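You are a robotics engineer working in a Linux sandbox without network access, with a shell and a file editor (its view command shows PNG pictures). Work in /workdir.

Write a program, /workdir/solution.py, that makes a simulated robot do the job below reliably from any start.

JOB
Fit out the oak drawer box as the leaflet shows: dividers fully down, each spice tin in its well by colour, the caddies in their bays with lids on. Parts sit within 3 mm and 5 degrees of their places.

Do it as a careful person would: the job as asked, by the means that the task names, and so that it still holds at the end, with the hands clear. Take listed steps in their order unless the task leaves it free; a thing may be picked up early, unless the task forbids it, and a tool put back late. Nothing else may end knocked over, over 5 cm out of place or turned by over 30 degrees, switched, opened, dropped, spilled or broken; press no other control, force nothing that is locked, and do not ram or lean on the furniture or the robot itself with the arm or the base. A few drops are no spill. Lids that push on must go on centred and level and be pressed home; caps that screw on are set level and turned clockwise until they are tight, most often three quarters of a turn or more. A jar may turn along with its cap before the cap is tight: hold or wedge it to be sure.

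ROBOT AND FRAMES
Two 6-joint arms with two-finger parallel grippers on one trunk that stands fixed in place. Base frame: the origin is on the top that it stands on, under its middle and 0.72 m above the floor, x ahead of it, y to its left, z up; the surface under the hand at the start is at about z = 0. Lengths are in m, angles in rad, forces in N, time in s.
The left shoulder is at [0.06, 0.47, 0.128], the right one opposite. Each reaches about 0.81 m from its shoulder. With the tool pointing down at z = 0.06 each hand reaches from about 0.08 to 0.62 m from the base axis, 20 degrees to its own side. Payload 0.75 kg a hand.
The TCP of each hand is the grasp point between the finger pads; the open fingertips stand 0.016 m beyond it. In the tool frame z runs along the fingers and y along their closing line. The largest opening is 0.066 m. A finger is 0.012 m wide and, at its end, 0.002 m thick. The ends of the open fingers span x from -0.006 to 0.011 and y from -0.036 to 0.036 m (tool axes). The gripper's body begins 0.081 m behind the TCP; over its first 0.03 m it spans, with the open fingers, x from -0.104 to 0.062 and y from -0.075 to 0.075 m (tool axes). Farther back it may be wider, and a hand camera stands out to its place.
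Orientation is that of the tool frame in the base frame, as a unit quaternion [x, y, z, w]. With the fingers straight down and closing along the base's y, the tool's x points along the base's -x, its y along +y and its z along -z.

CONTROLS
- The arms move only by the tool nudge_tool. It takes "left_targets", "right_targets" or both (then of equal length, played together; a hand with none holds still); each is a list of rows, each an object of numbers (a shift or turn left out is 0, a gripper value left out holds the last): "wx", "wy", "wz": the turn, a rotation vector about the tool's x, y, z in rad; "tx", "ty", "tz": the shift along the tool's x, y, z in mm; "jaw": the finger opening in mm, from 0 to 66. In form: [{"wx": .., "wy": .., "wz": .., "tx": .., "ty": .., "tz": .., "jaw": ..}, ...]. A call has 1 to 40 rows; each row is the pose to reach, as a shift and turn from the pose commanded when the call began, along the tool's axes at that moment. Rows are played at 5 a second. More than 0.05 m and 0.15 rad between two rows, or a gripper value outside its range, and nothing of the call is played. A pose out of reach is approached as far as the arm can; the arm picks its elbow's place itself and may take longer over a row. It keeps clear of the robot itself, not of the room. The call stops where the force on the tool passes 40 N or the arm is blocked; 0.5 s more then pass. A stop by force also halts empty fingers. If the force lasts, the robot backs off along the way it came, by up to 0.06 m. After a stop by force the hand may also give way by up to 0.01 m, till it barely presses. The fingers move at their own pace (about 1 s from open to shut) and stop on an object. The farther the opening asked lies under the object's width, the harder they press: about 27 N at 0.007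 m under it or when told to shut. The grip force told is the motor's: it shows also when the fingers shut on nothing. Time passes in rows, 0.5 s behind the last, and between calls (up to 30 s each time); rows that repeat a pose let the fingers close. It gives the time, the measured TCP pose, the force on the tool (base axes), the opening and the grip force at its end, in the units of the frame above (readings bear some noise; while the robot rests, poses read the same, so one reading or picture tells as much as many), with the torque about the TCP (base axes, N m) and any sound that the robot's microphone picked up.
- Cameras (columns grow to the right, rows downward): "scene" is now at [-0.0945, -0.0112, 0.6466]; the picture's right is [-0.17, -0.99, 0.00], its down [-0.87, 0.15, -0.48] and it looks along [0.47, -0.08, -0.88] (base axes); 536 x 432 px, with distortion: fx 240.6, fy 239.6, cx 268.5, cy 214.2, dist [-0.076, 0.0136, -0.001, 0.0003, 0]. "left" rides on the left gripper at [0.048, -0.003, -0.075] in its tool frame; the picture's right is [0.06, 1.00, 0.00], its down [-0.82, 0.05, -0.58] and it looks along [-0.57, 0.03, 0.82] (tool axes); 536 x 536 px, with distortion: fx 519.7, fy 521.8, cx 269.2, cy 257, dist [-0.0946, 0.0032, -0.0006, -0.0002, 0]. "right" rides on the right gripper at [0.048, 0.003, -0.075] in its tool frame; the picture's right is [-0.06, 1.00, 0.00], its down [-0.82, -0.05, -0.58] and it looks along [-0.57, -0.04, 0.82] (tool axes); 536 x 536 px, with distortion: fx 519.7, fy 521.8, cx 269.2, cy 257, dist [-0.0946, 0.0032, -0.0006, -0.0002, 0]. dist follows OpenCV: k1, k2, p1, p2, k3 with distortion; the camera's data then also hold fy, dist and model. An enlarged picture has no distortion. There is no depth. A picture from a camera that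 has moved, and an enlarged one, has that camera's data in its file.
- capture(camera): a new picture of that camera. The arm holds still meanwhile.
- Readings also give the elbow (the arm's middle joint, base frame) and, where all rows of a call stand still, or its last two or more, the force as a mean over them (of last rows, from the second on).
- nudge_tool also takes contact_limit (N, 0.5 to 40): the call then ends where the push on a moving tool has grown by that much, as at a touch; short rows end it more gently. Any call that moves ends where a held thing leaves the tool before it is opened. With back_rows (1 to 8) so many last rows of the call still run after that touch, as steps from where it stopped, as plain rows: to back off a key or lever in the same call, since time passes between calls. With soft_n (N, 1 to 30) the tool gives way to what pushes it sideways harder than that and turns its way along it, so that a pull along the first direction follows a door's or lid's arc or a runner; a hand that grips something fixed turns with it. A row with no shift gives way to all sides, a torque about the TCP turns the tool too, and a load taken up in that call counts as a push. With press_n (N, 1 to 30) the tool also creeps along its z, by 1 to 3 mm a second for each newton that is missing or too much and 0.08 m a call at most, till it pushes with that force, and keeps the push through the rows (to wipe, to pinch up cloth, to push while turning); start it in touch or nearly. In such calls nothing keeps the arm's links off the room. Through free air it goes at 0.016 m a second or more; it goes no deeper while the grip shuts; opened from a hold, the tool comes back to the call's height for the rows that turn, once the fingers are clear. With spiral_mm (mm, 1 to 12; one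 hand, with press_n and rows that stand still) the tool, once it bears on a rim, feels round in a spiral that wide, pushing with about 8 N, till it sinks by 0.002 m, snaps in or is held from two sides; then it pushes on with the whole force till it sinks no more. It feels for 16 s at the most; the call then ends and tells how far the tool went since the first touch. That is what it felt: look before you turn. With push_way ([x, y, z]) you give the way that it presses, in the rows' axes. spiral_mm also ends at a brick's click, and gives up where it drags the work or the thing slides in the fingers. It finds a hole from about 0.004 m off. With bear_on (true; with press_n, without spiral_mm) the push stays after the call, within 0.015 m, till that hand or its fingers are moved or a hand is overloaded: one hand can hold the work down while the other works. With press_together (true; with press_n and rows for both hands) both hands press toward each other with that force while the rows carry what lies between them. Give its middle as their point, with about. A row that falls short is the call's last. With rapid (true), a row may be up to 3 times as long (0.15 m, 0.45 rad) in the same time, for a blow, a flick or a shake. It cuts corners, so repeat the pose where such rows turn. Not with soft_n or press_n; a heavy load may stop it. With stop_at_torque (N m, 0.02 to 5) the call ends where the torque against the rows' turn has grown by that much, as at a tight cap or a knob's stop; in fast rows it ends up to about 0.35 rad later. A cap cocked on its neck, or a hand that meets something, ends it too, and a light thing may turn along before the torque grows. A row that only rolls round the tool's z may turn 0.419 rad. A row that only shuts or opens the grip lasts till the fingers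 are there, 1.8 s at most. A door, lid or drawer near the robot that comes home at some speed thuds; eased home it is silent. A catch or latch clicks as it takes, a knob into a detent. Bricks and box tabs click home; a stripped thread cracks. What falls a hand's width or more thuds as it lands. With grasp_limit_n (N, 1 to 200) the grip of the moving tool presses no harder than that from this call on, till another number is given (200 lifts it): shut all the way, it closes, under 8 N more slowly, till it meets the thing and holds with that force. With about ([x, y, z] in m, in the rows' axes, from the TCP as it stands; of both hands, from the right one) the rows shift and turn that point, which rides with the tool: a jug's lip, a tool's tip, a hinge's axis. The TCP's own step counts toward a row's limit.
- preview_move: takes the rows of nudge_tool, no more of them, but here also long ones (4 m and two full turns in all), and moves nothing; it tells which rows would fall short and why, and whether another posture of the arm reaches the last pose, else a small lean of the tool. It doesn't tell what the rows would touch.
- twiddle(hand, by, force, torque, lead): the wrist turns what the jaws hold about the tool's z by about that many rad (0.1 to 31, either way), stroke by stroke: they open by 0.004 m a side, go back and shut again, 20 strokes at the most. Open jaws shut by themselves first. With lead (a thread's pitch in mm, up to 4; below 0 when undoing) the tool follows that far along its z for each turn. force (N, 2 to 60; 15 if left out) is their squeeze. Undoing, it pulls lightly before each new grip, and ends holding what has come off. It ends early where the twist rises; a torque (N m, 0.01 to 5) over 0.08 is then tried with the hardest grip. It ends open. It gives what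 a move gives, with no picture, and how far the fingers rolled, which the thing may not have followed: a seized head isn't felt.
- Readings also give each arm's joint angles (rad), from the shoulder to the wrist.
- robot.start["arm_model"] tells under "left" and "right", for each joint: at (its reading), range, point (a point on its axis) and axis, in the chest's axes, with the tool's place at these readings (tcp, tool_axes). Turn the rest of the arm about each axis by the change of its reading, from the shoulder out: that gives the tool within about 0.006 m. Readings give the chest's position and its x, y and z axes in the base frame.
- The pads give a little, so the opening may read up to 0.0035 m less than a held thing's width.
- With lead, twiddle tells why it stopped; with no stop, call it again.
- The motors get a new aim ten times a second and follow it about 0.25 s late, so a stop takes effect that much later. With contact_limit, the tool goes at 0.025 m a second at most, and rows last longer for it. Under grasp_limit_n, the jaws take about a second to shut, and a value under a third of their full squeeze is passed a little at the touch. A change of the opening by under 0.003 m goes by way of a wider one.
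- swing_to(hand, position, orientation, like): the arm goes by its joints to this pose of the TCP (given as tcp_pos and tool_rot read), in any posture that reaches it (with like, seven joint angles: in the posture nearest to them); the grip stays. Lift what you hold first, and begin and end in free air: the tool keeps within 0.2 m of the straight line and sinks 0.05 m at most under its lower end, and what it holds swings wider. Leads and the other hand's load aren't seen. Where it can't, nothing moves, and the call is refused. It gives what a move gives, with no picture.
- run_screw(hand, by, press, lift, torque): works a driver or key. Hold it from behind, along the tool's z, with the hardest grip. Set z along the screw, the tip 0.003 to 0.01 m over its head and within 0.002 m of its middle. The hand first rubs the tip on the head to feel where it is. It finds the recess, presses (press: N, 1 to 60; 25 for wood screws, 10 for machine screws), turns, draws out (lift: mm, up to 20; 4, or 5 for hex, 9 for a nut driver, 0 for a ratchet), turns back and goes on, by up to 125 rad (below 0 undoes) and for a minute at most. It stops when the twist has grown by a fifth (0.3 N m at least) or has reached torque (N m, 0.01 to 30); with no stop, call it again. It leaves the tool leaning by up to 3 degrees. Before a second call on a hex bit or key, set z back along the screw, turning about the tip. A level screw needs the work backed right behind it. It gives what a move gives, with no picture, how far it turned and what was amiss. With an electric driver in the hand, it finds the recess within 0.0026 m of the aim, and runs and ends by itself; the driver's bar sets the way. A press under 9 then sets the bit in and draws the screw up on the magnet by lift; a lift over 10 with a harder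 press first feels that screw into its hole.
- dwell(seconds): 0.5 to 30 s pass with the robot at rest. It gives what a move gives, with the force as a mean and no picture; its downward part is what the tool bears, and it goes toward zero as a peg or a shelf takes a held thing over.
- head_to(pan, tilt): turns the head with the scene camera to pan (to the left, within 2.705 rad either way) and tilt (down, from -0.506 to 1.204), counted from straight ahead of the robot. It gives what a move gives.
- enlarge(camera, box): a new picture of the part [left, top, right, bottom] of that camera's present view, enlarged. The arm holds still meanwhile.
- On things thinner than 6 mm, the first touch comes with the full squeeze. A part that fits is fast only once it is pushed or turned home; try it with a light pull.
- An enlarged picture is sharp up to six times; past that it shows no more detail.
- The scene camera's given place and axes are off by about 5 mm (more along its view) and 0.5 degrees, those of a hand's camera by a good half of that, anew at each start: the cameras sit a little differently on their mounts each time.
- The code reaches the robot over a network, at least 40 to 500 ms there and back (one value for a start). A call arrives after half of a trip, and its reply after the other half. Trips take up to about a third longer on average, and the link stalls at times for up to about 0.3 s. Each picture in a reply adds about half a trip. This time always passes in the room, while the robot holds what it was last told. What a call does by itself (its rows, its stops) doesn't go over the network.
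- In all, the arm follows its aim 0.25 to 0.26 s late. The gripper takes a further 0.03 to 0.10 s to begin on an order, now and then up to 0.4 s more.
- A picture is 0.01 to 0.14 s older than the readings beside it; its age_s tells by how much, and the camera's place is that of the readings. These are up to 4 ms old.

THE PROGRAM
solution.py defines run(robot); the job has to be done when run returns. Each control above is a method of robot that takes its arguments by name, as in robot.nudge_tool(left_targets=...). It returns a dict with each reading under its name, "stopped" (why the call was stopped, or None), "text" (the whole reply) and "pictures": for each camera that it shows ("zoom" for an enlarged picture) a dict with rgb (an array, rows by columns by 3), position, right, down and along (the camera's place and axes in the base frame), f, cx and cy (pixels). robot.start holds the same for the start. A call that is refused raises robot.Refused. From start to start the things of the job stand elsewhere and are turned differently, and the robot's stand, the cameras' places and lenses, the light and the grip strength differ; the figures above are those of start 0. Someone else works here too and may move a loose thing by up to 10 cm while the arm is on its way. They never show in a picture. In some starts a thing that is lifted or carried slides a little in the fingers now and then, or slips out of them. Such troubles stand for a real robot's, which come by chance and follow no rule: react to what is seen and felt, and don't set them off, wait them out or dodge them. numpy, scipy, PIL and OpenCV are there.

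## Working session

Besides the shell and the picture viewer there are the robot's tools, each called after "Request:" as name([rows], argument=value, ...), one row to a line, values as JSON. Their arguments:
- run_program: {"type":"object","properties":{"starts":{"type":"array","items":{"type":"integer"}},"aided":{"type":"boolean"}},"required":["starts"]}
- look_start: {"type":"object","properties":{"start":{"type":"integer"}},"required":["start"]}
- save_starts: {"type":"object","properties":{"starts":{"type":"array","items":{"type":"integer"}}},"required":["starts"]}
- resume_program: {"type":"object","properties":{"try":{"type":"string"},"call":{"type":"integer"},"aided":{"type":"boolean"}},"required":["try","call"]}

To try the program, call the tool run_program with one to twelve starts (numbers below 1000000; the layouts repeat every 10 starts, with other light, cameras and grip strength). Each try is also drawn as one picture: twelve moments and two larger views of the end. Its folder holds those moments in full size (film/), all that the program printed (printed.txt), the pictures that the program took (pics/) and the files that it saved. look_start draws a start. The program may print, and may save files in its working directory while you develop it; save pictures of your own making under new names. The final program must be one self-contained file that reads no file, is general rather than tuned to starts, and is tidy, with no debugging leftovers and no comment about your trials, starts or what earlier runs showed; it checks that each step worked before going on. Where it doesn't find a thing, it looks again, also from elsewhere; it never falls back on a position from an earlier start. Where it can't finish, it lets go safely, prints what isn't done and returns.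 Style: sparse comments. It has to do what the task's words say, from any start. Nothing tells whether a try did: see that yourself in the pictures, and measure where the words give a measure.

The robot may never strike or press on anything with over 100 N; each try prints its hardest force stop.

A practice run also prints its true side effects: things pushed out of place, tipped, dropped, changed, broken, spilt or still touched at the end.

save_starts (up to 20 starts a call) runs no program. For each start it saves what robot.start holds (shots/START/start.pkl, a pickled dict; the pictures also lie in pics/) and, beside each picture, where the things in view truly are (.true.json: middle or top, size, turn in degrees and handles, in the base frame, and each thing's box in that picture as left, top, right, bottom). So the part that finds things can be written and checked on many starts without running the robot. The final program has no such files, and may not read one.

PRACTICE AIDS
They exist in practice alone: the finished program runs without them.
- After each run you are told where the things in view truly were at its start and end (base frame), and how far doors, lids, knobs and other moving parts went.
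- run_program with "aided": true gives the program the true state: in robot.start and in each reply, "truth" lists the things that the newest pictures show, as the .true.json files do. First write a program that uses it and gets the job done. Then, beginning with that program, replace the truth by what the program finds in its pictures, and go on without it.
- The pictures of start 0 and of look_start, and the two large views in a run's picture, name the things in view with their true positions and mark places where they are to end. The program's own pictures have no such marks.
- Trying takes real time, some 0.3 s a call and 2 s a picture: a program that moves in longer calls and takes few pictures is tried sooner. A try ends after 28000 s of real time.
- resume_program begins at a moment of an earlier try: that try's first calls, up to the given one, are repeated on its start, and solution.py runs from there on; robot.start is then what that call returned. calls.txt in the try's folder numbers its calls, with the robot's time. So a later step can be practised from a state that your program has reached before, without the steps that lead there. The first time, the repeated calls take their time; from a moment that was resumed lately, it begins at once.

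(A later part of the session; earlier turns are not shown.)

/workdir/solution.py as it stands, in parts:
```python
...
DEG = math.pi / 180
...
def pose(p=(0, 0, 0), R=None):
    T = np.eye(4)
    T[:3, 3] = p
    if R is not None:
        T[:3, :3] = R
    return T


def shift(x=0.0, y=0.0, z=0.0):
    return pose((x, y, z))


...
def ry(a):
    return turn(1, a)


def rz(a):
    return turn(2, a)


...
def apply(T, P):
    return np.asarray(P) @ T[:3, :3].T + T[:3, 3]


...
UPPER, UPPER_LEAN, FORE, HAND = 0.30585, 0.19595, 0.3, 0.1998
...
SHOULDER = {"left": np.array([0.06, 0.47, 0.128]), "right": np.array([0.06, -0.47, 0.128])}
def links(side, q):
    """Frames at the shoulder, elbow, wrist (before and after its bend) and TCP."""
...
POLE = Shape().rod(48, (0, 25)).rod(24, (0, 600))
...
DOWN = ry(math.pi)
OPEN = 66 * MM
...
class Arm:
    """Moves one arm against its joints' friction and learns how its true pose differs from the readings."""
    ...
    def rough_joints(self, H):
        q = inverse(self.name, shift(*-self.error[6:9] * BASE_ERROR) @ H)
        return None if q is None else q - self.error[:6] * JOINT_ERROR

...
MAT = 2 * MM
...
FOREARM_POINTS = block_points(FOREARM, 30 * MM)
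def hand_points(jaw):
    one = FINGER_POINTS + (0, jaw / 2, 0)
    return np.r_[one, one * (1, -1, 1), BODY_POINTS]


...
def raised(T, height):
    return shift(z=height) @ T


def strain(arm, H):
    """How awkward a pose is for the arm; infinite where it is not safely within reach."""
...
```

Request:
run_program(starts=[310,311,312,313,314,315,316,317,318,319])

```text
start 310: the program ran to its end; ended at 1594 s after 714 calls; force stops 0; side effects: none; picture: runs/034_start310/film.png
truly, at the start (base frame, m): oak drawer box middle [0.354, -0.122, 0.039], turned -89.0 degrees; dark grooved divider middle [0.355, 0.095, 0.026], turned -90.0 degrees; twin slot divider middle [0.355, 0.135, 0.026], turned 0.0 degrees; cross divider middle [0.355, 0.215, 0.026], turned -90.0 degrees; cross divider middle [0.355, 0.175, 0.026], turned -90.0 degrees; dark spice rack middle [0.357, -0.325, 0.011], turned -93.0 degrees; red paprika tin middle [0.45, -0.404, 0.03], turned 2.0 degrees; yellow turmeric tin middle [0.333, -0.599, 0.03], turned -66.0 degrees; green oregano tin middle [0.297, -0.406, 0.03], turned -74.0 degrees; white salt tin middle [0.342, -0.494, 0.03], turned -102.0 degrees; black pepper tin middle [0.17, -0.37, 0.03], turned 48.0 degrees; oak caddy middle [0.242, 0.369, 0.027], turned -13.0 degrees; caddy lid middle [0.444, -0.494, 0.013], turned -30.0 degrees; oak caddy middle [0.565, 0.235, 0.027], turned 29.0 degrees; caddy lid middle [0.464, -0.672, 0.013], turned -179.0 degrees; oak caddy middle [0.537, 0.418, 0.027], turned 115.0 degrees
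truly, at the end (base frame, m): oak drawer box middle [0.354, -0.121, 0.039], turned -89.0 degrees; dark grooved divider middle [0.33, -0.188, 0.03], turned -89.0 degrees; twin slot divider middle [0.351, -0.087, 0.03], turned -89.0 degrees; cross divider middle [0.329, -0.121, 0.03], turned -89.0 degrees; cross divider middle [0.327, -0.056, 0.03], turned -89.0 degrees; dark spice rack middle [0.33, -0.222, 0.021], turned -89.0 degrees; red paprika tin middle [0.238, -0.222, 0.04], turned 18.0 degrees; yellow turmeric tin middle [0.284, -0.221, 0.04], turned 100.0 degrees; green oregano tin middle [0.331, -0.221, 0.04], turned -133.0 degrees; white salt tin middle [0.376, -0.22, 0.04], turned -146.0 degrees; black pepper tin middle [0.422, -0.22, 0.04], turned 34.0 degrees; oak caddy middle [0.401, -0.087, 0.037], turned -89.0 degrees; caddy lid middle [0.401, -0.087, 0.071], turned -89.0 degrees; oak caddy middle [0.4, -0.02, 0.037], turned 91.0 degrees; caddy lid middle [0.402, -0.154, 0.071], turned 91.0 degrees; oak caddy middle [0.402, -0.153, 0.037], turned 91.0 degrees
caddy 3: stopped in row 13 (left hand): the held thing left the tool
caddy 3: it lies another way up
caddy 3: the grip missed
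The drawer box is fitted out.

start 311: the program ran to its end; ended at 46 s after 31 calls; force stops 0; side effects: none; picture: runs/034_start311/film.png
truly, at the start (base frame, m): oak drawer box middle [0.271, -0.12, 0.039], turned -96.0 degrees; dark grooved divider middle [0.355, 0.095, 0.026], turned -90.0 degrees; twin slot divider middle [0.355, 0.135, 0.026], turned 0.0 degrees; cross divider middle [0.355, 0.215, 0.026], turned -90.0 degrees; cross divider middle [0.355, 0.175, 0.026], turned -90.0 degrees; dark spice rack middle [0.306, -0.348, 0.011], turned -89.0 degrees; red paprika tin middle [0.486, -0.405, 0.03], turned -108.0 degrees; yellow turmeric tin middle [0.238, -0.501, 0.03], turned 2.0 degrees; green oregano tin middle [0.412, -0.439, 0.03], turned -97.0 degrees; white salt tin middle [0.334, -0.496, 0.03], turned -2.0 degrees; black pepper tin middle [0.273, -0.439, 0.03], turned -89.0 degrees; oak caddy middle [0.375, 0.451, 0.027], turned -74.0 degrees; caddy lid middle [0.441, -0.511, 0.013], turned -92.0 degrees; oak caddy middle [0.445, 0.344, 0.027], turned 125.0 degrees; caddy lid middle [0.381, -0.613, 0.013], turned -108.0 degrees; oak caddy middle [0.258, 0.414, 0.027], turned 14.0 degrees
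truly, at the end (base frame, m): oak drawer box middle [0.271, -0.12, 0.039], turned -96.0 degrees; dark grooved divider middle [0.355, 0.095, 0.026], turned -90.0 degrees; twin slot divider middle [0.355, 0.135, 0.026], turned 0.0 degrees; cross divider middle [0.355, 0.215, 0.026], turned -90.0 degrees; cross divider middle [0.355, 0.175, 0.026], turned -90.0 degrees; dark spice rack middle [0.306, -0.348, 0.011], turned -89.0 degrees; red paprika tin middle [0.486, -0.405, 0.03], turned -108.0 degrees; yellow turmeric tin middle [0.238, -0.501, 0.03], turned 2.0 degrees; green oregano tin middle [0.412, -0.439, 0.03], turned -97.0 degrees; white salt tin middle [0.334, -0.496, 0.03], turned -2.0 degrees; black pepper tin middle [0.273, -0.439, 0.03], turned -89.0 degrees; oak caddy middle [0.375, 0.451, 0.027], turned -74.0 degrees; caddy lid middle [0.441, -0.511, 0.013], turned -92.0 degrees; oak caddy middle [0.445, 0.344, 0.027], turned 125.0 degrees; caddy lid middle [0.381, -0.613, 0.013], turned -108.0 degrees; oak caddy middle [0.258, 0.414, 0.027], turned 14.0 degrees
it found no way there; nothing moved
Not done: dark divider, twin divider, cross divider 1, cross divider 2, rack, black tin, white tin, green tin, yellow tin, red tin, caddy 1, caddy 2, caddy 3, lid 1, lid 2, lid 3

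start 312: the program ran to its end; ended at 1124 s after 549 calls; force stops 0; side effects: none; picture: runs/034_start312/film.png
truly, at the start (base frame, m): oak drawer box middle [0.306, -0.014, 0.039], turned -87.0 degrees; dark grooved divider middle [0.355, 0.195, 0.026], turned -90.0 degrees; twin slot divider middle [0.355, 0.235, 0.026], turned 0.0 degrees; cross divider middle [0.355, 0.315, 0.026], turned -90.0 degrees; cross divider middle [0.355, 0.275, 0.026], turned -90.0 degrees; dark spice rack middle [0.323, -0.23, 0.011], turned -86.0 degrees; red paprika tin middle [0.457, -0.334, 0.03], turned -89.0 degrees; yellow turmeric tin middle [0.201, -0.401, 0.03], turned -61.0 degrees; green oregano tin middle [0.323, -0.321, 0.03], turned 0.0 degrees; white salt tin middle [0.313, -0.425, 0.03], turned -40.0 degrees; black pepper tin middle [0.141, -0.246, 0.03], turned 84.0 degrees; oak caddy middle [0.361, 0.409, 0.027], turned -59.0 degrees; caddy lid middle [0.424, -0.44, 0.013], turned -94.0 degrees; oak caddy middle [0.573, 0.256, 0.027], turned 166.0 degrees; caddy lid middle [0.35, -0.563, 0.013], turned -54.0 degrees; oak caddy middle [0.468, 0.433, 0.027], turned -167.0 degrees
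truly, at the end (base frame, m): oak drawer box middle [0.306, -0.014, 0.039], turned -87.0 degrees; dark grooved divider middle [0.285, -0.082, 0.03], turned -87.0 degrees; twin slot divider middle [0.302, 0.02, 0.03], turned -87.0 degrees; cross divider middle [0.28, -0.016, 0.03], turned -87.0 degrees; cross divider middle [0.277, 0.051, 0.03], turned -87.0 degrees; dark spice rack middle [0.287, -0.114, 0.021], turned -87.0 degrees; red paprika tin middle [0.196, -0.119, 0.04], turned -71.0 degrees; yellow turmeric tin middle [0.241, -0.117, 0.04], turned 61.0 degrees; green oregano tin middle [0.286, -0.114, 0.04], turned 108.0 degrees; white salt tin middle [0.333, -0.112, 0.04], turned 106.0 degrees; black pepper tin middle [0.378, -0.11, 0.04], turned 148.0 degrees; oak caddy middle [0.354, -0.044, 0.037], turned 93.0 degrees; caddy lid middle [0.355, -0.044, 0.071], turned -87.0 degrees; oak caddy middle [0.347, 0.088, 0.037], turned -87.0 degrees; caddy lid middle [0.347, 0.088, 0.071], turned 93.0 degrees; oak caddy middle [0.351, 0.021, 0.037], turned -87.0 degrees
white tin: it is not where it was
The drawer box is fitted out.

start 313: the program ran to its end; ended at 1028 s after 585 calls; force stops 0; side effects: none; picture: runs/034_start313/film.png
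truly, at the start (base frame, m): oak drawer box middle [0.342, -0.032, 0.039], turned -92.0 degrees; dark grooved divider middle [0.355, 0.195, 0.026], turned -90.0 degrees; twin slot divider middle [0.355, 0.235, 0.026], turned 0.0 degrees; cross divider middle [0.355, 0.315, 0.026], turned -90.0 degrees; cross divider middle [0.355, 0.275, 0.026], turned -90.0 degrees; dark spice rack middle [0.342, -0.234, 0.011], turned -90.0 degrees; red paprika tin middle [0.477, -0.386, 0.03], turned -110.0 degrees; yellow turmeric tin middle [0.228, -0.407, 0.03], turned 118.0 degrees; green oregano tin middle [0.407, -0.343, 0.03], turned 69.0 degrees; white salt tin middle [0.385, -0.441, 0.03], turned 127.0 degrees; black pepper tin middle [0.309, -0.345, 0.03], turned -121.0 degrees; oak caddy middle [0.349, 0.391, 0.027], turned 137.0 degrees; caddy lid middle [0.466, -0.478, 0.013], turned 168.0 degrees; oak caddy middle [0.235, 0.513, 0.027], turned 178.0 degrees; caddy lid middle [0.484, -0.584, 0.013], turned 87.0 degrees; oak caddy middle [0.393, 0.53, 0.027], turned -166.0 degrees
truly, at the end (base frame, m): oak drawer box middle [0.342, -0.032, 0.039], turned -92.0 degrees; dark grooved divider middle [0.315, -0.098, 0.03], turned -92.0 degrees; twin slot divider middle [0.341, 0.001, 0.03], turned -92.0 degrees; cross divider middle [0.317, -0.032, 0.03], turned -92.0 degrees; cross divider middle [0.319, 0.035, 0.03], turned -92.0 degrees; dark spice rack middle [0.315, -0.131, 0.021], turned -92.0 degrees; red paprika tin middle [0.223, -0.128, 0.04], turned -96.0 degrees; yellow turmeric tin middle [0.269, -0.128, 0.04], turned -125.0 degrees; green oregano tin middle [0.314, -0.13, 0.04], turned -172.0 degrees; white salt tin middle [0.36, -0.132, 0.04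], turned -101.0 degrees; black pepper tin middle [0.407, -0.135, 0.04], turned -123.0 degrees; oak caddy middle [0.39, -0.068, 0.037], turned -92.0 degrees; caddy lid middle [0.39, -0.067, 0.071], turned -92.0 degrees; oak caddy middle [0.394, 0.066, 0.037], turned 88.0 degrees; caddy lid middle [0.392, -0.001, 0.071], turned -92.0 degrees; oak caddy middle [0.392, -0.001, 0.037], turned 88.0 degrees
cross divider 2: something near it has moved
lid 3: it is not where it was
The drawer box is fitted out.

start 314: the program ran to its end; ended at 1181 s after 625 calls; force stops 0; side effects: none; picture: runs/034_start314/film.png
truly, at the start (base frame, m): oak drawer box middle [0.314, -0.133, 0.039], turned -1.0 degrees; dark grooved divider middle [0.355, 0.095, 0.026], turned -90.0 degrees; twin slot divider middle [0.355, 0.135, 0.026], turned 0.0 degrees; cross divider middle [0.355, 0.215, 0.026], turned -90.0 degrees; cross divider middle [0.355, 0.175, 0.026], turned -90.0 degrees; dark spice rack middle [0.355, -0.335, 0.011], turned -90.0 degrees; red paprika tin middle [0.394, -0.416, 0.03], turned -173.0 degrees; yellow turmeric tin middle [0.117, -0.355, 0.03], turned -90.0 degrees; green oregano tin middle [0.228, -0.444, 0.03], turned 81.0 degrees; white salt tin middle [0.302, -0.556, 0.03], turned 68.0 degrees; black pepper tin middle [0.187, -0.376, 0.03], turned -43.0 degrees; oak caddy middle [0.56, 0.291, 0.027], turned -136.0 degrees; caddy lid middle [0.448, -0.486, 0.013], turned -86.0 degrees; oak caddy middle [0.406, 0.321, 0.027], turned 55.0 degrees; caddy lid middle [0.438, -0.621, 0.013], turned -91.0 degrees; oak caddy middle [0.203, 0.381, 0.027], turned 146.0 degrees
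truly, at the end (base frame, m): oak drawer box middle [0.314, -0.133, 0.039], turned -1.0 degrees; dark grooved divider middle [0.38, -0.16, 0.03], turned -1.0 degrees; twin slot divider middle [0.28, -0.135, 0.03], turned -1.0 degrees; cross divider middle [0.313, -0.159, 0.03], turned -1.0 degrees; cross divider middle [0.247, -0.157, 0.03], turned -1.0 degrees; dark spice rack middle [0.414, -0.16, 0.021], turned 179.0 degrees; red paprika tin middle [0.411, -0.252, 0.04], turned 111.0 degrees; yellow turmeric tin middle [0.414, -0.205, 0.04], turned 74.0 degrees; green oregano tin middle [0.414, -0.16, 0.04], turned -115.0 degrees; white salt tin middle [0.415, -0.114, 0.04], turned 144.0 degrees; black pepper tin middle [0.416, -0.068, 0.04], turned -179.0 degrees; oak caddy middle [0.283, -0.084, 0.037], turned 179.0 degrees; caddy lid middle [0.349, -0.085, 0.071], turned -1.0 degrees; oak caddy middle [0.216, -0.083, 0.037], turned -1.0 degrees; caddy lid middle [0.283, -0.084, 0.071], turned -1.0 degrees; oak caddy middle [0.35, -0.085, 0.037], turned 179.0 degrees
white tin: it is not where it was
The drawer box is fitted out.

start 315: the program ran to its end; ended at 1125 s after 614 calls; force stops 0; side effects: none; picture: runs/034_start315/film.png
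truly, at the start (base frame, m): oak drawer box middle [0.302, -0.105, 0.039], turned -170.0 degrees; dark grooved divider middle [0.355, 0.095, 0.026], turned -90.0 degrees; twin slot divider middle [0.355, 0.135, 0.026], turned 0.0 degrees; cross divider middle [0.355, 0.215, 0.026], turned -90.0 degrees; cross divider middle [0.355, 0.175, 0.026], turned -90.0 degrees; dark spice rack middle [0.35, -0.344, 0.011], turned -93.0 degrees; red paprika tin middle [0.468, -0.417, 0.03], turned -93.0 degrees; yellow turmeric tin middle [0.266, -0.548, 0.03], turned 158.0 degrees; green oregano tin middle [0.374, -0.424, 0.03], turned -86.0 degrees; white salt tin middle [0.301, -0.459, 0.03], turned 88.0 degrees; black pepper tin middle [0.102, -0.349, 0.03], turned 144.0 degrees; oak caddy middle [0.53, 0.43, 0.027], turned 40.0 degrees; caddy lid middle [0.424, -0.513, 0.013], turned -82.0 degrees; oak caddy middle [0.491, 0.308, 0.027], turned -68.0 degrees; caddy lid middle [0.458, -0.629, 0.013], turned 165.0 degrees; oak caddy middle [0.219, 0.342, 0.027], turned 70.0 degrees
truly, at the end (base frame, m): oak drawer box middle [0.302, -0.105, 0.039], turned -170.0 degrees; dark grooved divider middle [0.232, -0.092, 0.03], turned -170.0 degrees; twin slot divider middle [0.335, -0.097, 0.03], turned -170.0 degrees; cross divider middle [0.364, -0.068, 0.03], turned -170.0 degrees; cross divider middle [0.298, -0.08, 0.03], turned -170.0 degrees; dark spice rack middle [0.199, -0.097, 0.021], turned -170.0 degrees; red paprika tin middle [0.184, -0.007, 0.04], turned -8.0 degrees; yellow turmeric tin middle [0.191, -0.052, 0.04], turned -132.0 degrees; green oregano tin middle [0.199, -0.097, 0.04], turned -46.0 degrees; white salt tin middle [0.207, -0.143, 0.04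], turned 143.0 degrees; black pepper tin middle [0.216, -0.188, 0.04], turned 130.0 degrees; oak caddy middle [0.278, -0.158, 0.037], turned -170.0 degrees; caddy lid middle [0.278, -0.158, 0.071], turned 10.0 degrees; oak caddy middle [0.408, -0.134, 0.037], turned 10.0 degrees; caddy lid middle [0.407, -0.135, 0.071], turned -170.0 degrees; oak caddy middle [0.343, -0.146, 0.037], turned -170.0 degrees
The drawer box is fitted out.

start 316: the program ran to its end; ended at 50 s after 30 calls; force stops 0; side effects: none; picture: runs/034_start316/film.png
truly, at the start (base frame, m): oak drawer box middle [0.265, -0.12, 0.039], turned -90.0 degrees; dark grooved divider middle [0.255, 0.095, 0.026], turned -90.0 degrees; twin slot divider middle [0.255, 0.135, 0.026], turned 0.0 degrees; cross divider middle [0.255, 0.215, 0.026], turned -90.0 degrees; cross divider middle [0.255, 0.175, 0.026], turned -90.0 degrees; dark spice rack middle [0.18, -0.324, 0.011], turned -94.0 degrees; red paprika tin middle [0.368, -0.344, 0.03], turned -88.0 degrees; yellow turmeric tin middle [0.191, -0.516, 0.03], turned 123.0 degrees; green oregano tin middle [0.21, -0.42, 0.03], turned 9.0 degrees; white salt tin middle [0.273, -0.557, 0.03], turned 149.0 degrees; black pepper tin middle [0.018, -0.315, 0.03], turned 109.0 degrees; oak caddy middle [0.059, 0.246, 0.027], turned -118.0 degrees; caddy lid middle [0.305, -0.436, 0.013], turned -59.0 degrees; oak caddy middle [0.44, 0.315, 0.027], turned -66.0 degrees; caddy lid middle [0.37, -0.608, 0.013], turned -158.0 degrees; oak caddy middle [0.27, 0.29, 0.027], turned 119.0 degrees
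truly, at the end (base frame, m): oak drawer box middle [0.265, -0.12, 0.039], turned -90.0 degrees; dark grooved divider middle [0.255, 0.095, 0.026], turned -90.0 degrees; twin slot divider middle [0.255, 0.135, 0.026], turned 0.0 degrees; cross divider middle [0.255, 0.215, 0.026], turned -90.0 degrees; cross divider middle [0.255, 0.175, 0.026], turned -90.0 degrees; dark spice rack middle [0.18, -0.324, 0.011], turned -94.0 degrees; red paprika tin middle [0.368, -0.344, 0.03], turned -88.0 degrees; yellow turmeric tin middle [0.191, -0.516, 0.03], turned 123.0 degrees; green oregano tin middle [0.21, -0.42, 0.03], turned 9.0 degrees; white salt tin middle [0.273, -0.557, 0.03], turned 149.0 degrees; black pepper tin middle [0.018, -0.315, 0.03], turned 109.0 degrees; oak caddy middle [0.059, 0.246, 0.027], turned -118.0 degrees; caddy lid middle [0.305, -0.436, 0.013], turned -59.0 degrees; oak caddy middle [0.44, 0.315, 0.027], turned -66.0 degrees; caddy lid middle [0.37, -0.608, 0.013], turned -158.0 degrees; oak caddy middle [0.27, 0.29, 0.027], turned 119.0 degrees
the left arm fell short
Not done: dark divider, twin divider, cross divider 1, cross divider 2, rack, black tin, white tin, green tin, yellow tin, red tin, caddy 1, caddy 2, caddy 3, lid 1, lid 2, lid 3

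start 317: the program ran to its end; ended at 1265 s after 588 calls; force stops 0; side effects: none; picture: runs/034_start317/film.png
truly, at the start (base frame, m): oak drawer box middle [0.337, -0.098, 0.039], turned -92.0 degrees; dark grooved divider middle [0.355, 0.095, 0.026], turned -90.0 degrees; twin slot divider middle [0.355, 0.135, 0.026], turned 0.0 degrees; cross divider middle [0.355, 0.215, 0.026], turned -90.0 degrees; cross divider middle [0.355, 0.175, 0.026], turned -90.0 degrees; dark spice rack middle [0.3, -0.311, 0.012], turned -88.0 degrees; red paprika tin middle [0.46, -0.351, 0.03], turned -119.0 degrees; yellow turmeric tin middle [0.218, -0.517, 0.03], turned -23.0 degrees; green oregano tin middle [0.386, -0.387, 0.03], turned -72.0 degrees; white salt tin middle [0.358, -0.478, 0.03], turned -145.0 degrees; black pepper tin middle [0.29, -0.492, 0.03], turned 109.0 degrees; oak caddy middle [0.288, 0.284, 0.027], turned -103.0 degrees; caddy lid middle [0.468, -0.48, 0.013], turned -73.0 degrees; oak caddy middle [0.541, 0.354, 0.027], turned 19.0 degrees; caddy lid middle [0.316, -0.63, 0.013], turned -168.0 degrees; oak caddy middle [0.308, 0.445, 0.027], turned 31.0 degrees
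truly, at the end (base frame, m): oak drawer box middle [0.337, -0.098, 0.039], turned -92.0 degrees; dark grooved divider middle [0.309, -0.163, 0.03], turned -92.0 degrees; twin slot divider middle [0.337, -0.064, 0.03], turned -92.0 degrees; cross divider middle [0.312, -0.097, 0.03], turned -92.0 degrees; cross divider middle [0.314, -0.03, 0.03], turned -92.0 degrees; dark spice rack middle [0.308, -0.197, 0.021], turned -92.0 degrees; red paprika tin middle [0.216, -0.192, 0.04], turned -102.0 degrees; yellow turmeric tin middle [0.263, -0.195, 0.04], turned 124.0 degrees; green oregano tin middle [0.308, -0.197, 0.04], turned 46.0 degrees; white salt tin middle [0.354, -0.198, 0.04], turned -14.0 degrees; black pepper tin middle [0.4, -0.2, 0.04], turned 136.0 degrees; oak caddy middle [0.386, -0.067, 0.037], turned 88.0 degrees; caddy lid middle [0.39, 0.001, 0.071], turned -92.0 degrees; oak caddy middle [0.384, -0.132, 0.037], turned -92.0 degrees; caddy lid middle [0.385, -0.133, 0.071], turned -92.0 degrees; oak caddy middle [0.39, 0.001, 0.037], turned -92.0 degrees
The drawer box is fitted out.

start 318: the program ran to its end; ended at 1196 s after 609 calls; force stops 0; side effects: none; picture: runs/034_start318/film.png
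truly, at the start (base frame, m): oak drawer box middle [0.35, -0.123, 0.039], turned 174.0 degrees; dark grooved divider middle [0.355, 0.095, 0.026], turned -90.0 degrees; twin slot divider middle [0.355, 0.135, 0.026], turned 0.0 degrees; cross divider middle [0.355, 0.215, 0.026], turned -90.0 degrees; cross divider middle [0.355, 0.175, 0.026], turned -90.0 degrees; dark spice rack middle [0.347, -0.35, 0.011], turned -88.0 degrees; red paprika tin middle [0.443, -0.422, 0.03], turned -104.0 degrees; yellow turmeric tin middle [0.162, -0.36, 0.03], turned -43.0 degrees; green oregano tin middle [0.368, -0.456, 0.03], turned -85.0 degrees; white salt tin middle [0.327, -0.565, 0.03], turned 139.0 degrees; black pepper tin middle [0.249, -0.481, 0.03], turned 9.0 degrees; oak caddy middle [0.085, 0.297, 0.027], turned 6.0 degrees; caddy lid middle [0.424, -0.549, 0.013], turned 158.0 degrees; oak caddy middle [0.597, 0.25, 0.027], turned 44.0 degrees; caddy lid middle [0.452, -0.672, 0.013], turned 155.0 degrees; oak caddy middle [0.455, 0.315, 0.027], turned 5.0 degrees
truly, at the end (base frame, m): oak drawer box middle [0.35, -0.123, 0.039], turned 174.0 degrees; dark grooved divider middle [0.286, -0.091, 0.03], turned 174.0 degrees; twin slot divider middle [0.383, -0.125, 0.03], turned 174.0 degrees; cross divider middle [0.418, -0.105, 0.03], turned 174.0 degrees; cross divider middle [0.352, -0.098, 0.03], turned 174.0 degrees; dark spice rack middle [0.253, -0.088, 0.021], turned 174.0 degrees; red paprika tin middle [0.262, 0.004, 0.04], turned 11.0 degrees; yellow turmeric tin middle [0.258, -0.042, 0.04], turned -49.0 degrees; green oregano tin middle [0.253, -0.088, 0.04], turned -45.0 degrees; white salt tin middle [0.247, -0.133, 0.04], turned -152.0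 degrees; black pepper tin middle [0.244, -0.179, 0.04], turned 62.0 degrees; oak caddy middle [0.312, -0.167, 0.037], turned 174.0 degrees; caddy lid middle [0.444, -0.179, 0.071], turned 174.0 degrees; oak caddy middle [0.378, -0.173, 0.037], turned -6.0 degrees; caddy lid middle [0.378, -0.173, 0.071], turned 174.0 degrees; oak caddy middle [0.445, -0.179, 0.037], turned 174.0 degrees
The drawer box is fitted out.

start 319: the program ran to its end; ended at 1084 s after 589 calls; force stops 0; side effects: none; picture: runs/034_start319/film.png
truly, at the start (base frame, m): oak drawer box middle [0.282, -0.008, 0.039], turned -77.0 degrees; dark grooved divider middle [0.355, 0.195, 0.026], turned -90.0 degrees; twin slot divider middle [0.355, 0.235, 0.026], turned 0.0 degrees; cross divider middle [0.355, 0.315, 0.026], turned -90.0 degrees; cross divider middle [0.355, 0.275, 0.026], turned -90.0 degrees; dark spice rack middle [0.231, -0.243, 0.011], turned -87.0 degrees; red paprika tin middle [0.427, -0.317, 0.03], turned 14.0 degrees; yellow turmeric tin middle [0.221, -0.328, 0.03], turned 180.0 degrees; green oregano tin middle [0.359, -0.364, 0.03], turned -95.0 degrees; white salt tin middle [0.259, -0.402, 0.03], turned -87.0 degrees; black pepper tin middle [0.281, -0.329, 0.03], turned -92.0 degrees; oak caddy middle [0.479, 0.551, 0.027], turned 1.0 degrees; caddy lid middle [0.466, -0.419, 0.013], turned -89.0 degrees; oak caddy middle [0.558, -0.025, 0.027], turned -46.0 degrees; caddy lid middle [0.343, -0.547, 0.013], turned -137.0 degrees; oak caddy middle [0.251, 0.523, 0.027], turned 177.0 degrees
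truly, at the end (base frame, m): oak drawer box middle [0.282, -0.008, 0.039], turned -77.0 degrees; dark grooved divider middle [0.273, -0.079, 0.03], turned -77.0 degrees; twin slot divider middle [0.272, 0.024, 0.03], turned -76.0 degrees; cross divider middle [0.258, -0.014, 0.03], turned -77.0 degrees; cross divider middle [0.242, 0.05, 0.03], turned -77.0 degrees; dark spice rack middle [0.281, -0.11, 0.021], turned -77.0 degrees; red paprika tin middle [0.191, -0.131, 0.04], turned 28.0 degrees; yellow turmeric tin middle [0.236, -0.121, 0.04], turned -77.0 degrees; green oregano tin middle [0.28, -0.111, 0.04], turned 38.0 degrees; white salt tin middle [0.325, -0.101, 0.04], turned 47.0 degrees; black pepper tin middle [0.369, -0.09, 0.04], turned 26.0 degrees; oak caddy middle [0.304, 0.101, 0.037], turned -76.0 degrees; caddy lid middle [0.336, -0.029, 0.071], turned -77.0 degrees; oak caddy middle [0.321, 0.036, 0.037], turned 104.0 degrees; caddy lid middle [0.304, 0.101, 0.071], turned 104.0 degrees; oak caddy middle [0.336, -0.03, 0.037], turned 103.0 degrees
The drawer box is fitted out.
```

```bash
cd /workdir && for s in 311 316; do echo == $s; cut -c1-420 runs/034_start$s/calls.txt; cat runs/034_start$s/printed.txt; ls runs/034_start$s; done
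```

```text
== 311
1 1.5 s swing_to
2 3.4 s swing_to
3 4.5 s head_to
4 4.6 s capture
5 4.7 s enlarge
6 4.8 s enlarge
7 4.9 s enlarge
8 6.2 s enlarge
9 8.2 s enlarge
10 8.5 s enlarge
11 8.8 s enlarge
12 9.2 s enlarge
13 9.6 s enlarge
14 11.1 s enlarge
15 12.5 s enlarge
16 12.6 s enlarge
17 12.8 s enlarge
18 14.2 s enlarge
19 14.3 s enlarge
20 14.5 s enlarge
21 22.8 s nudge_tool
22 23.5 s swing_to
23 23.6 s capture
24 26.9 s nudge_tool
25 27.6 s swing_to
26 27.7 s capture
27 31.4 s nudge_tool
28 40.0 s nudge_tool
29 41.2 s nudge_tool
30 46.4 s nudge_tool
it found no way there; nothing moved
Not done: dark divider, twin divider, cross divider 1, cross divider 2, rack, black tin, white tin, green tin, yellow tin, red tin, caddy 1, caddy 2, caddy 3, lid 1, lid 2, lid 3
calls.txt
film
film.png
pics
printed.txt
solution.py
== 316
1 1.6 s swing_to
2 3.1 s swing_to
3 4.4 s head_to
4 4.6 s capture
5 4.8 s enlarge
6 5.1 s enlarge
7 5.4 s enlarge
8 6.8 s enlarge
9 9.1 s enlarge
10 9.6 s enlarge
11 10.1 s enlarge
12 10.6 s enlarge
13 11.1 s enlarge
14 12.6 s enlarge
15 14.0 s enlarge
16 14.3 s enlarge
17 14.6 s enlarge
18 16.5 s enlarge
19 16.8 s enlarge
20 17.0 s enlarge
21 25.5 s nudge_tool
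22 26.3 s swing_to
23 26.5 s capture
24 29.9 s nudge_tool
25 30.8 s swing_to
26 30.9 s capture
27 34.7 s nudge_tool
28 43.5 s nudge_tool
29 44.8 s nudge_tool
30 50.2 s nudge_tool
the left arm fell short
Not done: dark divider, twin divider, cross divider 1, cross divider 2, rack, black tin, white tin, green tin, yellow tin, red tin, caddy 1, caddy 2, caddy 3, lid 1, lid 2, lid 3
calls.txt
film
film.png
pics
printed.txt
solution.py
```

View /workdir/runs/034_start311/film.png

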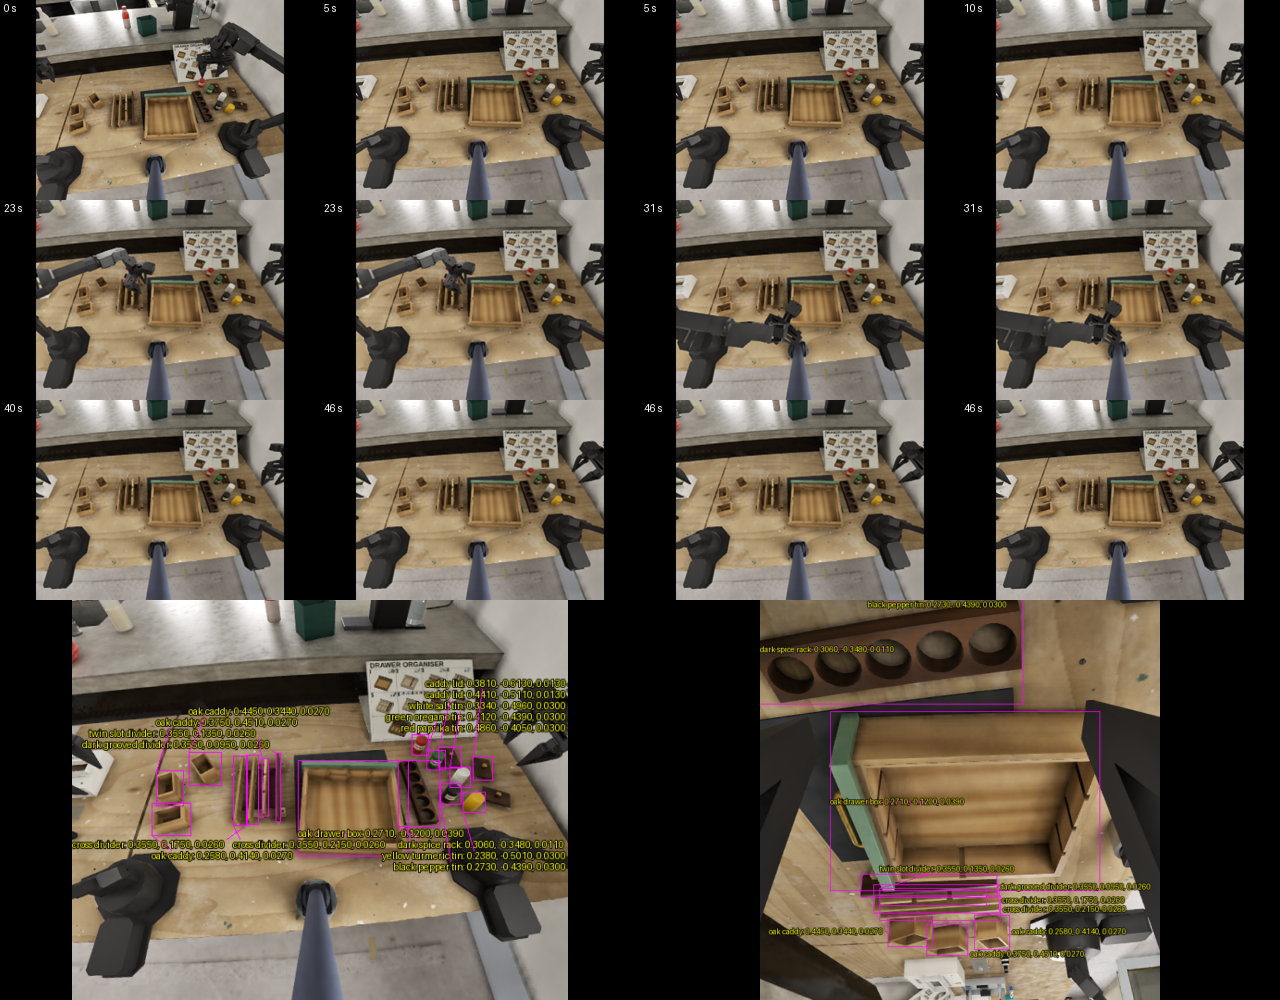

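```bash
cd /workdir && export OMP_NUM_THREADS=1 && cat tmp/t72.py | head -80; ls shots | head -50 | tr '\n' ' '
```

```text
exec(open('/workdir/tmp/t70.py').read())
import os
if os.environ.get('OLD'): off_pole=lambda a,H,p:H
rng=np.random.default_rng(int(sys.argv[1]))
worst={}
def check(j,arm,B,tag):
    w=j.world; held=w.held(arm); other=w.other(arm)
    path=trace(j,arm,B); msg=dry(j,arm,B); m={}
    for H in path:
        q=arm.joints(H)
        if q is None: continue
        hp=apply(H,hand_points(arm.width)); fp=apply(links(arm.name,q)[1],FOREARM_POINTS); tp=edge_points(held.shape,H@held.local)[::4] if held else None
        groups={'pole':[w.fixtures[0]],'base':w.fixtures[1:],'other':other.solids(),'upper':[(UPPER_ARM,links(arm.name,q)[0])],
                'things':[(t.shape,t.at()) for t in w.things() if t is not held and np.linalg.norm(t.at()[:3,3]-H[:3,3])<.3 and not(held in w.dividers and t is w.stand) and t.parent not in w.arms]}
        for gn,S in groups.items():
            for pn,P in(('hand',hp),('fore',fp),('held',tp)):
                if P is None or not S or (gn=='upper' and pn=='fore') or (gn=='things' and pn=='fore'): continue
                m[gn,pn]=min(m.get((gn,pn),1),min(s.distance(apply(inv(T),P)).min() for s,T in S))
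    bad={k:round(v*1e3) for k,v in m.items() if v<(.015 if k[0]!='things' else .004)}
    if bad or msg: print('   ',tag,arm.name,msg,bad,np.rint(path[0][:3,3]*1e3),np.rint(B[:3,3]*1e3),flush=True)
def parkpose(j,arm):
    p=np.array([0.24,SHOULDER[arm.name][1],0.27]); return shift(*p)@rz(math.atan2(*(j.box.at()[:3,3]-p)[1::-1]))@DOWN@ry(-.35)
for s in range(20+int(sys.argv[1])%2,30,2):
    j,w=setup(s); print('layout',s,flush=True)
    for a in w.arms: a.q=a.joints(parkpose(j,a)); a.command=a.at(); a.width=.066
    for t in w.parts:
        if t.local is None: continue
        if t not in w.dividers and rng.random()<float(os.environ.get('MOVE',0)):
            T0=t.at()
            for _ in range(30):
                a=rng.uniform(0,6.3); T=shift(*rng.uniform(.04,.1)*np.array([math.cos(a),math.sin(a)]))@T0@rz(rng.normal()*.3)
                if Planner(w,t).stands_clear(T,.01) and .04<T[0,3]<.58 and abs(T[1,3])<.66: t.put(T); break
        try:
          for _ in range(3):
            P=Planner(w,t).plan(j.open_goals(t)); arm,g=P.first
            if t.parent is not arm:
                check(j,arm,before_grip(t.at(),g,.075),t.name+' go'); arm.q=arm.joints(t.at()@g.T); t.origin=t.at(); t.parent,t.local,t.grasp=arm,inv(g.T),g; arm.width=g.width
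            if P.meeting is not None:
                check(j,arm,P.meeting@g.T,t.name+' meet'); giver=arm; arm,g=P.last; check(j,arm,homeward(arm,P.meeting@g.T@shift(z=-.05),.12),t.name+' take'); arm.q=arm.joints(P.meeting@g.T); t.parent,t.local,t.grasp=arm,inv(g.T),g; arm.width=g.width
                giver.q=giver.joints(homeward(giver,giver.at()@shift(z=-.05),.12)); check(j,giver,parkpose(j,giver),t.name+' leave')
            if P.stop is not None: check(j,arm,raised(P.stop,.025)@g.T,t.name+' stop'); arm.q=arm.joints(P.stop@g.T); t.put(P.stop); t.stops+=1
            if P.goal is not None:
                t.host,t.seat=P.goal; check(j,arm,raised(t.place()@g.T,.07),t.name+' in'); t.put(t.place(),w.box); t.done=True
            if t.parent is not arm: arm.width=g.loose; arm.q=arm.joints(raised(arm.at(),.03)) if arm.joints(raised(arm.at(),.03)) is not None else arm.q; check(j,arm,parkpose(j,arm),t.name+' park'); arm.width=.066
            if t.done: break
        except Trouble as e: print('   FAIL',t.name,e,np.rint(t.at()[:3,3]*1e3))
        if not t.done and j.open_goals(t): t.host,t.seat=j.open_goals(t)[0]; t.put(t.place(),w.box); t.done=True
        for a in w.arms: a.q=a.joints(parkpose(j,a))
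0 1 10 11 12 13 14 15 16 17 18 19 2 3 4 5 6 7 8 9 
```

```bash
cd /workdir && export OMP_NUM_THREADS=1 && cat > tmp/t78.py <<'EOF'
import sys,pickle,importlib.util,math,numpy as np
def load(p):
    s=importlib.util.spec_from_file_location('m',p); m=importlib.util.module_from_spec(s); s.loader.exec_module(m); return m
class R: pass
r=R(); r.start=pickle.load(open('shots/0/start.pkl','rb'))
boxes=[(.354,-.122,-89),(.271,-.12,-96),(.306,-.014,-87),(.342,-.032,-92),(.314,-.133,-1),(.302,-.105,-170),(.265,-.12,-90),(.337,-.098,-92),(.35,-.123,174),(.282,-.008,-77)]
for p in ('runs/030_start200/solution.py','solution.py'):
    m=load(p); globals().update({k:v for k,v in vars(m).items() if not k.startswith('__')})
    print(p)
    for i,(x,y,a) in enumerate(boxes):
        B=shift(x,y,MAT)@rz(a*DEG)@shift(y=-0.025)
        for side in ('left','right'):
            arm=Arm(r,side)
            centre=B[:3,3]+(0,0,.03); bearing=math.atan2(*(centre-SHOULDER[side])[1::-1]); out=[]
            for swivel,pitch,jaw in ((-0.6,0.3,OPEN),(0.0,0.1,0.05),(0.6,0.3,OPEN)):
                for lean,distance in ((0,0.3),(0.1,0.32),(0.2,0.34),(0.3,0.4)):
                    Rr=rz(bearing+arm.outward*swivel)@DOWN@ry(-pitch-lean)
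                    H=shift(*centre)@Rr@pose(-distance*arm.camera[:3,2]-arm.camera[:3,3])
                    if strain(arm,H)<0.3:
                        H=raised(H,max(0,0.13-H[2,3]))
                        fore=links(side,arm.rough_joints(H))[1]
                        out.append(f"{lean} {np.round(H[:3,3]*1e3)} w{np.round((H[:3,3]-HAND*H[:3,2])[:2]*1e3)} pole {POLE.distance(apply(H,hand_points(OPEN))).min()*1e3:.0f}/{POLE.distance(apply(fore,FOREARM_POINTS)).min()*1e3:.0f}")
                        break
                else: out.append('none')
            print(i,side,' | '.join(out[1:]))
EOF
python tmp/t78.py
```

```text
runs/030_start200/solution.py
0 left 0 [264.   3. 190.] w[256.  21.] pole 159/192 | 0 [180. -41. 159.] w[129. -10.] pole 71/78
0 right none | 0 [ 166. -167.  158.] w[ 109. -186.] pole 123/160
1 left 0 [196.  15. 190.] w[190.  34.] pole 94/143 | 0 [108. -19. 159.] w[61. 18.] pole 5/12
1 right none | none
2 left 0 [216. 110. 190.] w[207. 128.] pole 143/193 | 0 [132.  66. 159.] w[81. 97.] pole 34/71
2 right 0 [ 213. -139.  189.] w[ 204. -157.] pole 154/205 | 0 [130. -93. 158.] w[  79. -122.] pole 49/91
3 left 0 [246.  91. 190.] w[237. 109.] pole 161/212 | 0 [164.  43. 159.] w[112.  71.] pole 62/79
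3 right 0 [ 239. -149.  189.] w[ 229. -166.] pole 183/233 | 0 [161. -97. 158.] w[ 107. -122.] pole 75/107
4 left 0 [254. -30. 190.] w[246. -11.] pole 152/175 | 0 [168. -70. 159.] w[119. -37.] pole 70/64
4 right none | none
5 left 0 [235.  46. 190.] w[227.  65.] pole 136/186 | 0 [150.   4. 159.] w[100.  36.] pole 46/54
5 right 0 [ 218. -197.  189.] w[ 208. -214.] pole 194/245 | 0 [ 140. -143.  158.] w[  86. -167.] pole 91/134
6 left 0 [192.  13. 190.] w[186.  32.] pole 89/139 | 0 [103. -20. 159.] w[57. 17.] pole 1/7
6 right none | 0.3 [ -23. -250.  138.] w[-122. -303.] pole 183/272
7 left 0 [248.  29. 190.] w[240.  47.] pole 145/189 | 0 [164. -14. 159.] w[113.  17.] pole 54/66
7 right 0 [ 227. -210.  189.] w[ 216. -226.] pole 209/260 | 0 [ 152. -152.  158.] w[  97. -174.] pole 104/145
8 left 0 [281.  24. 190.] w[272.  42.] pole 178/212 | 0 [200. -24. 159.] w[148.   4.] pole 89/97
8 right 0 [ 260. -204.  189.] w[ 247. -220.] pole 231/281 | 0 [ 189. -142.  158.] w[ 132. -159.] pole 123/151
9 left 0 [197. 114. 190.] w[190. 133.] pole 128/179 | 0 [112.  74. 159.] w[ 62. 106.] pole 24/70
9 right 0 [ 195. -140.  189.] w[ 187. -158.] pole 140/192 | 0 [110. -98. 158.] w[  60. -129.] pole 42/91
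solution.py
0 left 0 [264.   3. 190.] w[256.  21.] pole 159/192 | 0 [180. -41. 159.] w[129. -10.] pole 71/78
0 right none | 0 [ 166. -167.  158.] w[ 109. -186.] pole 123/160
1 left 0 [196.  15. 190.] w[190.  34.] pole 94/143 | 0.2 [ 62.  16. 140.] w[-14.  75.] pole -20/27
1 right none | none
2 left 0 [216. 110. 190.] w[207. 128.] pole 143/193 | 0 [132.  66. 159.] w[81. 97.] pole 34/71
2 right 0 [ 213. -139.  189.] w[ 204. -157.] pole 154/205 | 0 [130. -93. 158.] w[  79. -122.] pole 49/91
3 left 0 [246.  91. 190.] w[237. 109.] pole 161/212 | 0 [164.  43. 159.] w[112.  71.] pole 62/79
3 right 0 [ 239. -149.  189.] w[ 229. -166.] pole 183/233 | 0 [161. -97. 158.] w[ 107. -122.] pole 75/107
4 left 0 [254. -30. 190.] w[246. -11.] pole 152/175 | 0 [168. -70. 159.] w[119. -37.] pole 70/64
4 right none | none
5 left 0 [235.  46. 190.] w[227.  65.] pole 136/186 | 0 [150.   4. 159.] w[100.  36.] pole 46/54
5 right 0 [ 218. -197.  189.] w[ 208. -214.] pole 194/245 | 0 [ 140. -143.  158.] w[  86. -167.] pole 91/134
6 left 0 [192.  13. 190.] w[186.  32.] pole 89/139 | 0.2 [ 57.  15. 140.] w[-18.  75.] pole -19/26
6 right none | 0.3 [ -23. -250.  138.] w[-122. -303.] pole 183/272
7 left 0 [248.  29. 190.] w[240.  47.] pole 145/189 | 0 [164. -14. 159.] w[113.  17.] pole 54/66
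7 right 0 [ 227. -210.  189.] w[ 216. -226.] pole 209/260 | 0 [ 152. -152.  158.] w[  97. -174.] pole 104/145
8 left 0 [281.  24. 190.] w[272.  42.] pole 178/212 | 0 [200. -24. 159.] w[148.   4.] pole 89/97
8 right 0 [ 260. -204.  189.] w[ 247. -220.] pole 231/281 | 0 [ 189. -142.  158.] w[ 132. -159.] pole 123/151
9 left 0 [197. 114. 190.] w[190. 133.] pole 128/179 | 0 [112.  74. 159.] w[ 62. 106.] pole 24/70
9 right 0 [ 195. -140.  189.] w[ 187. -158.] pole 140/192 | 0 [110. -98. 158.] w[  60. -129.] pole 42/91
```

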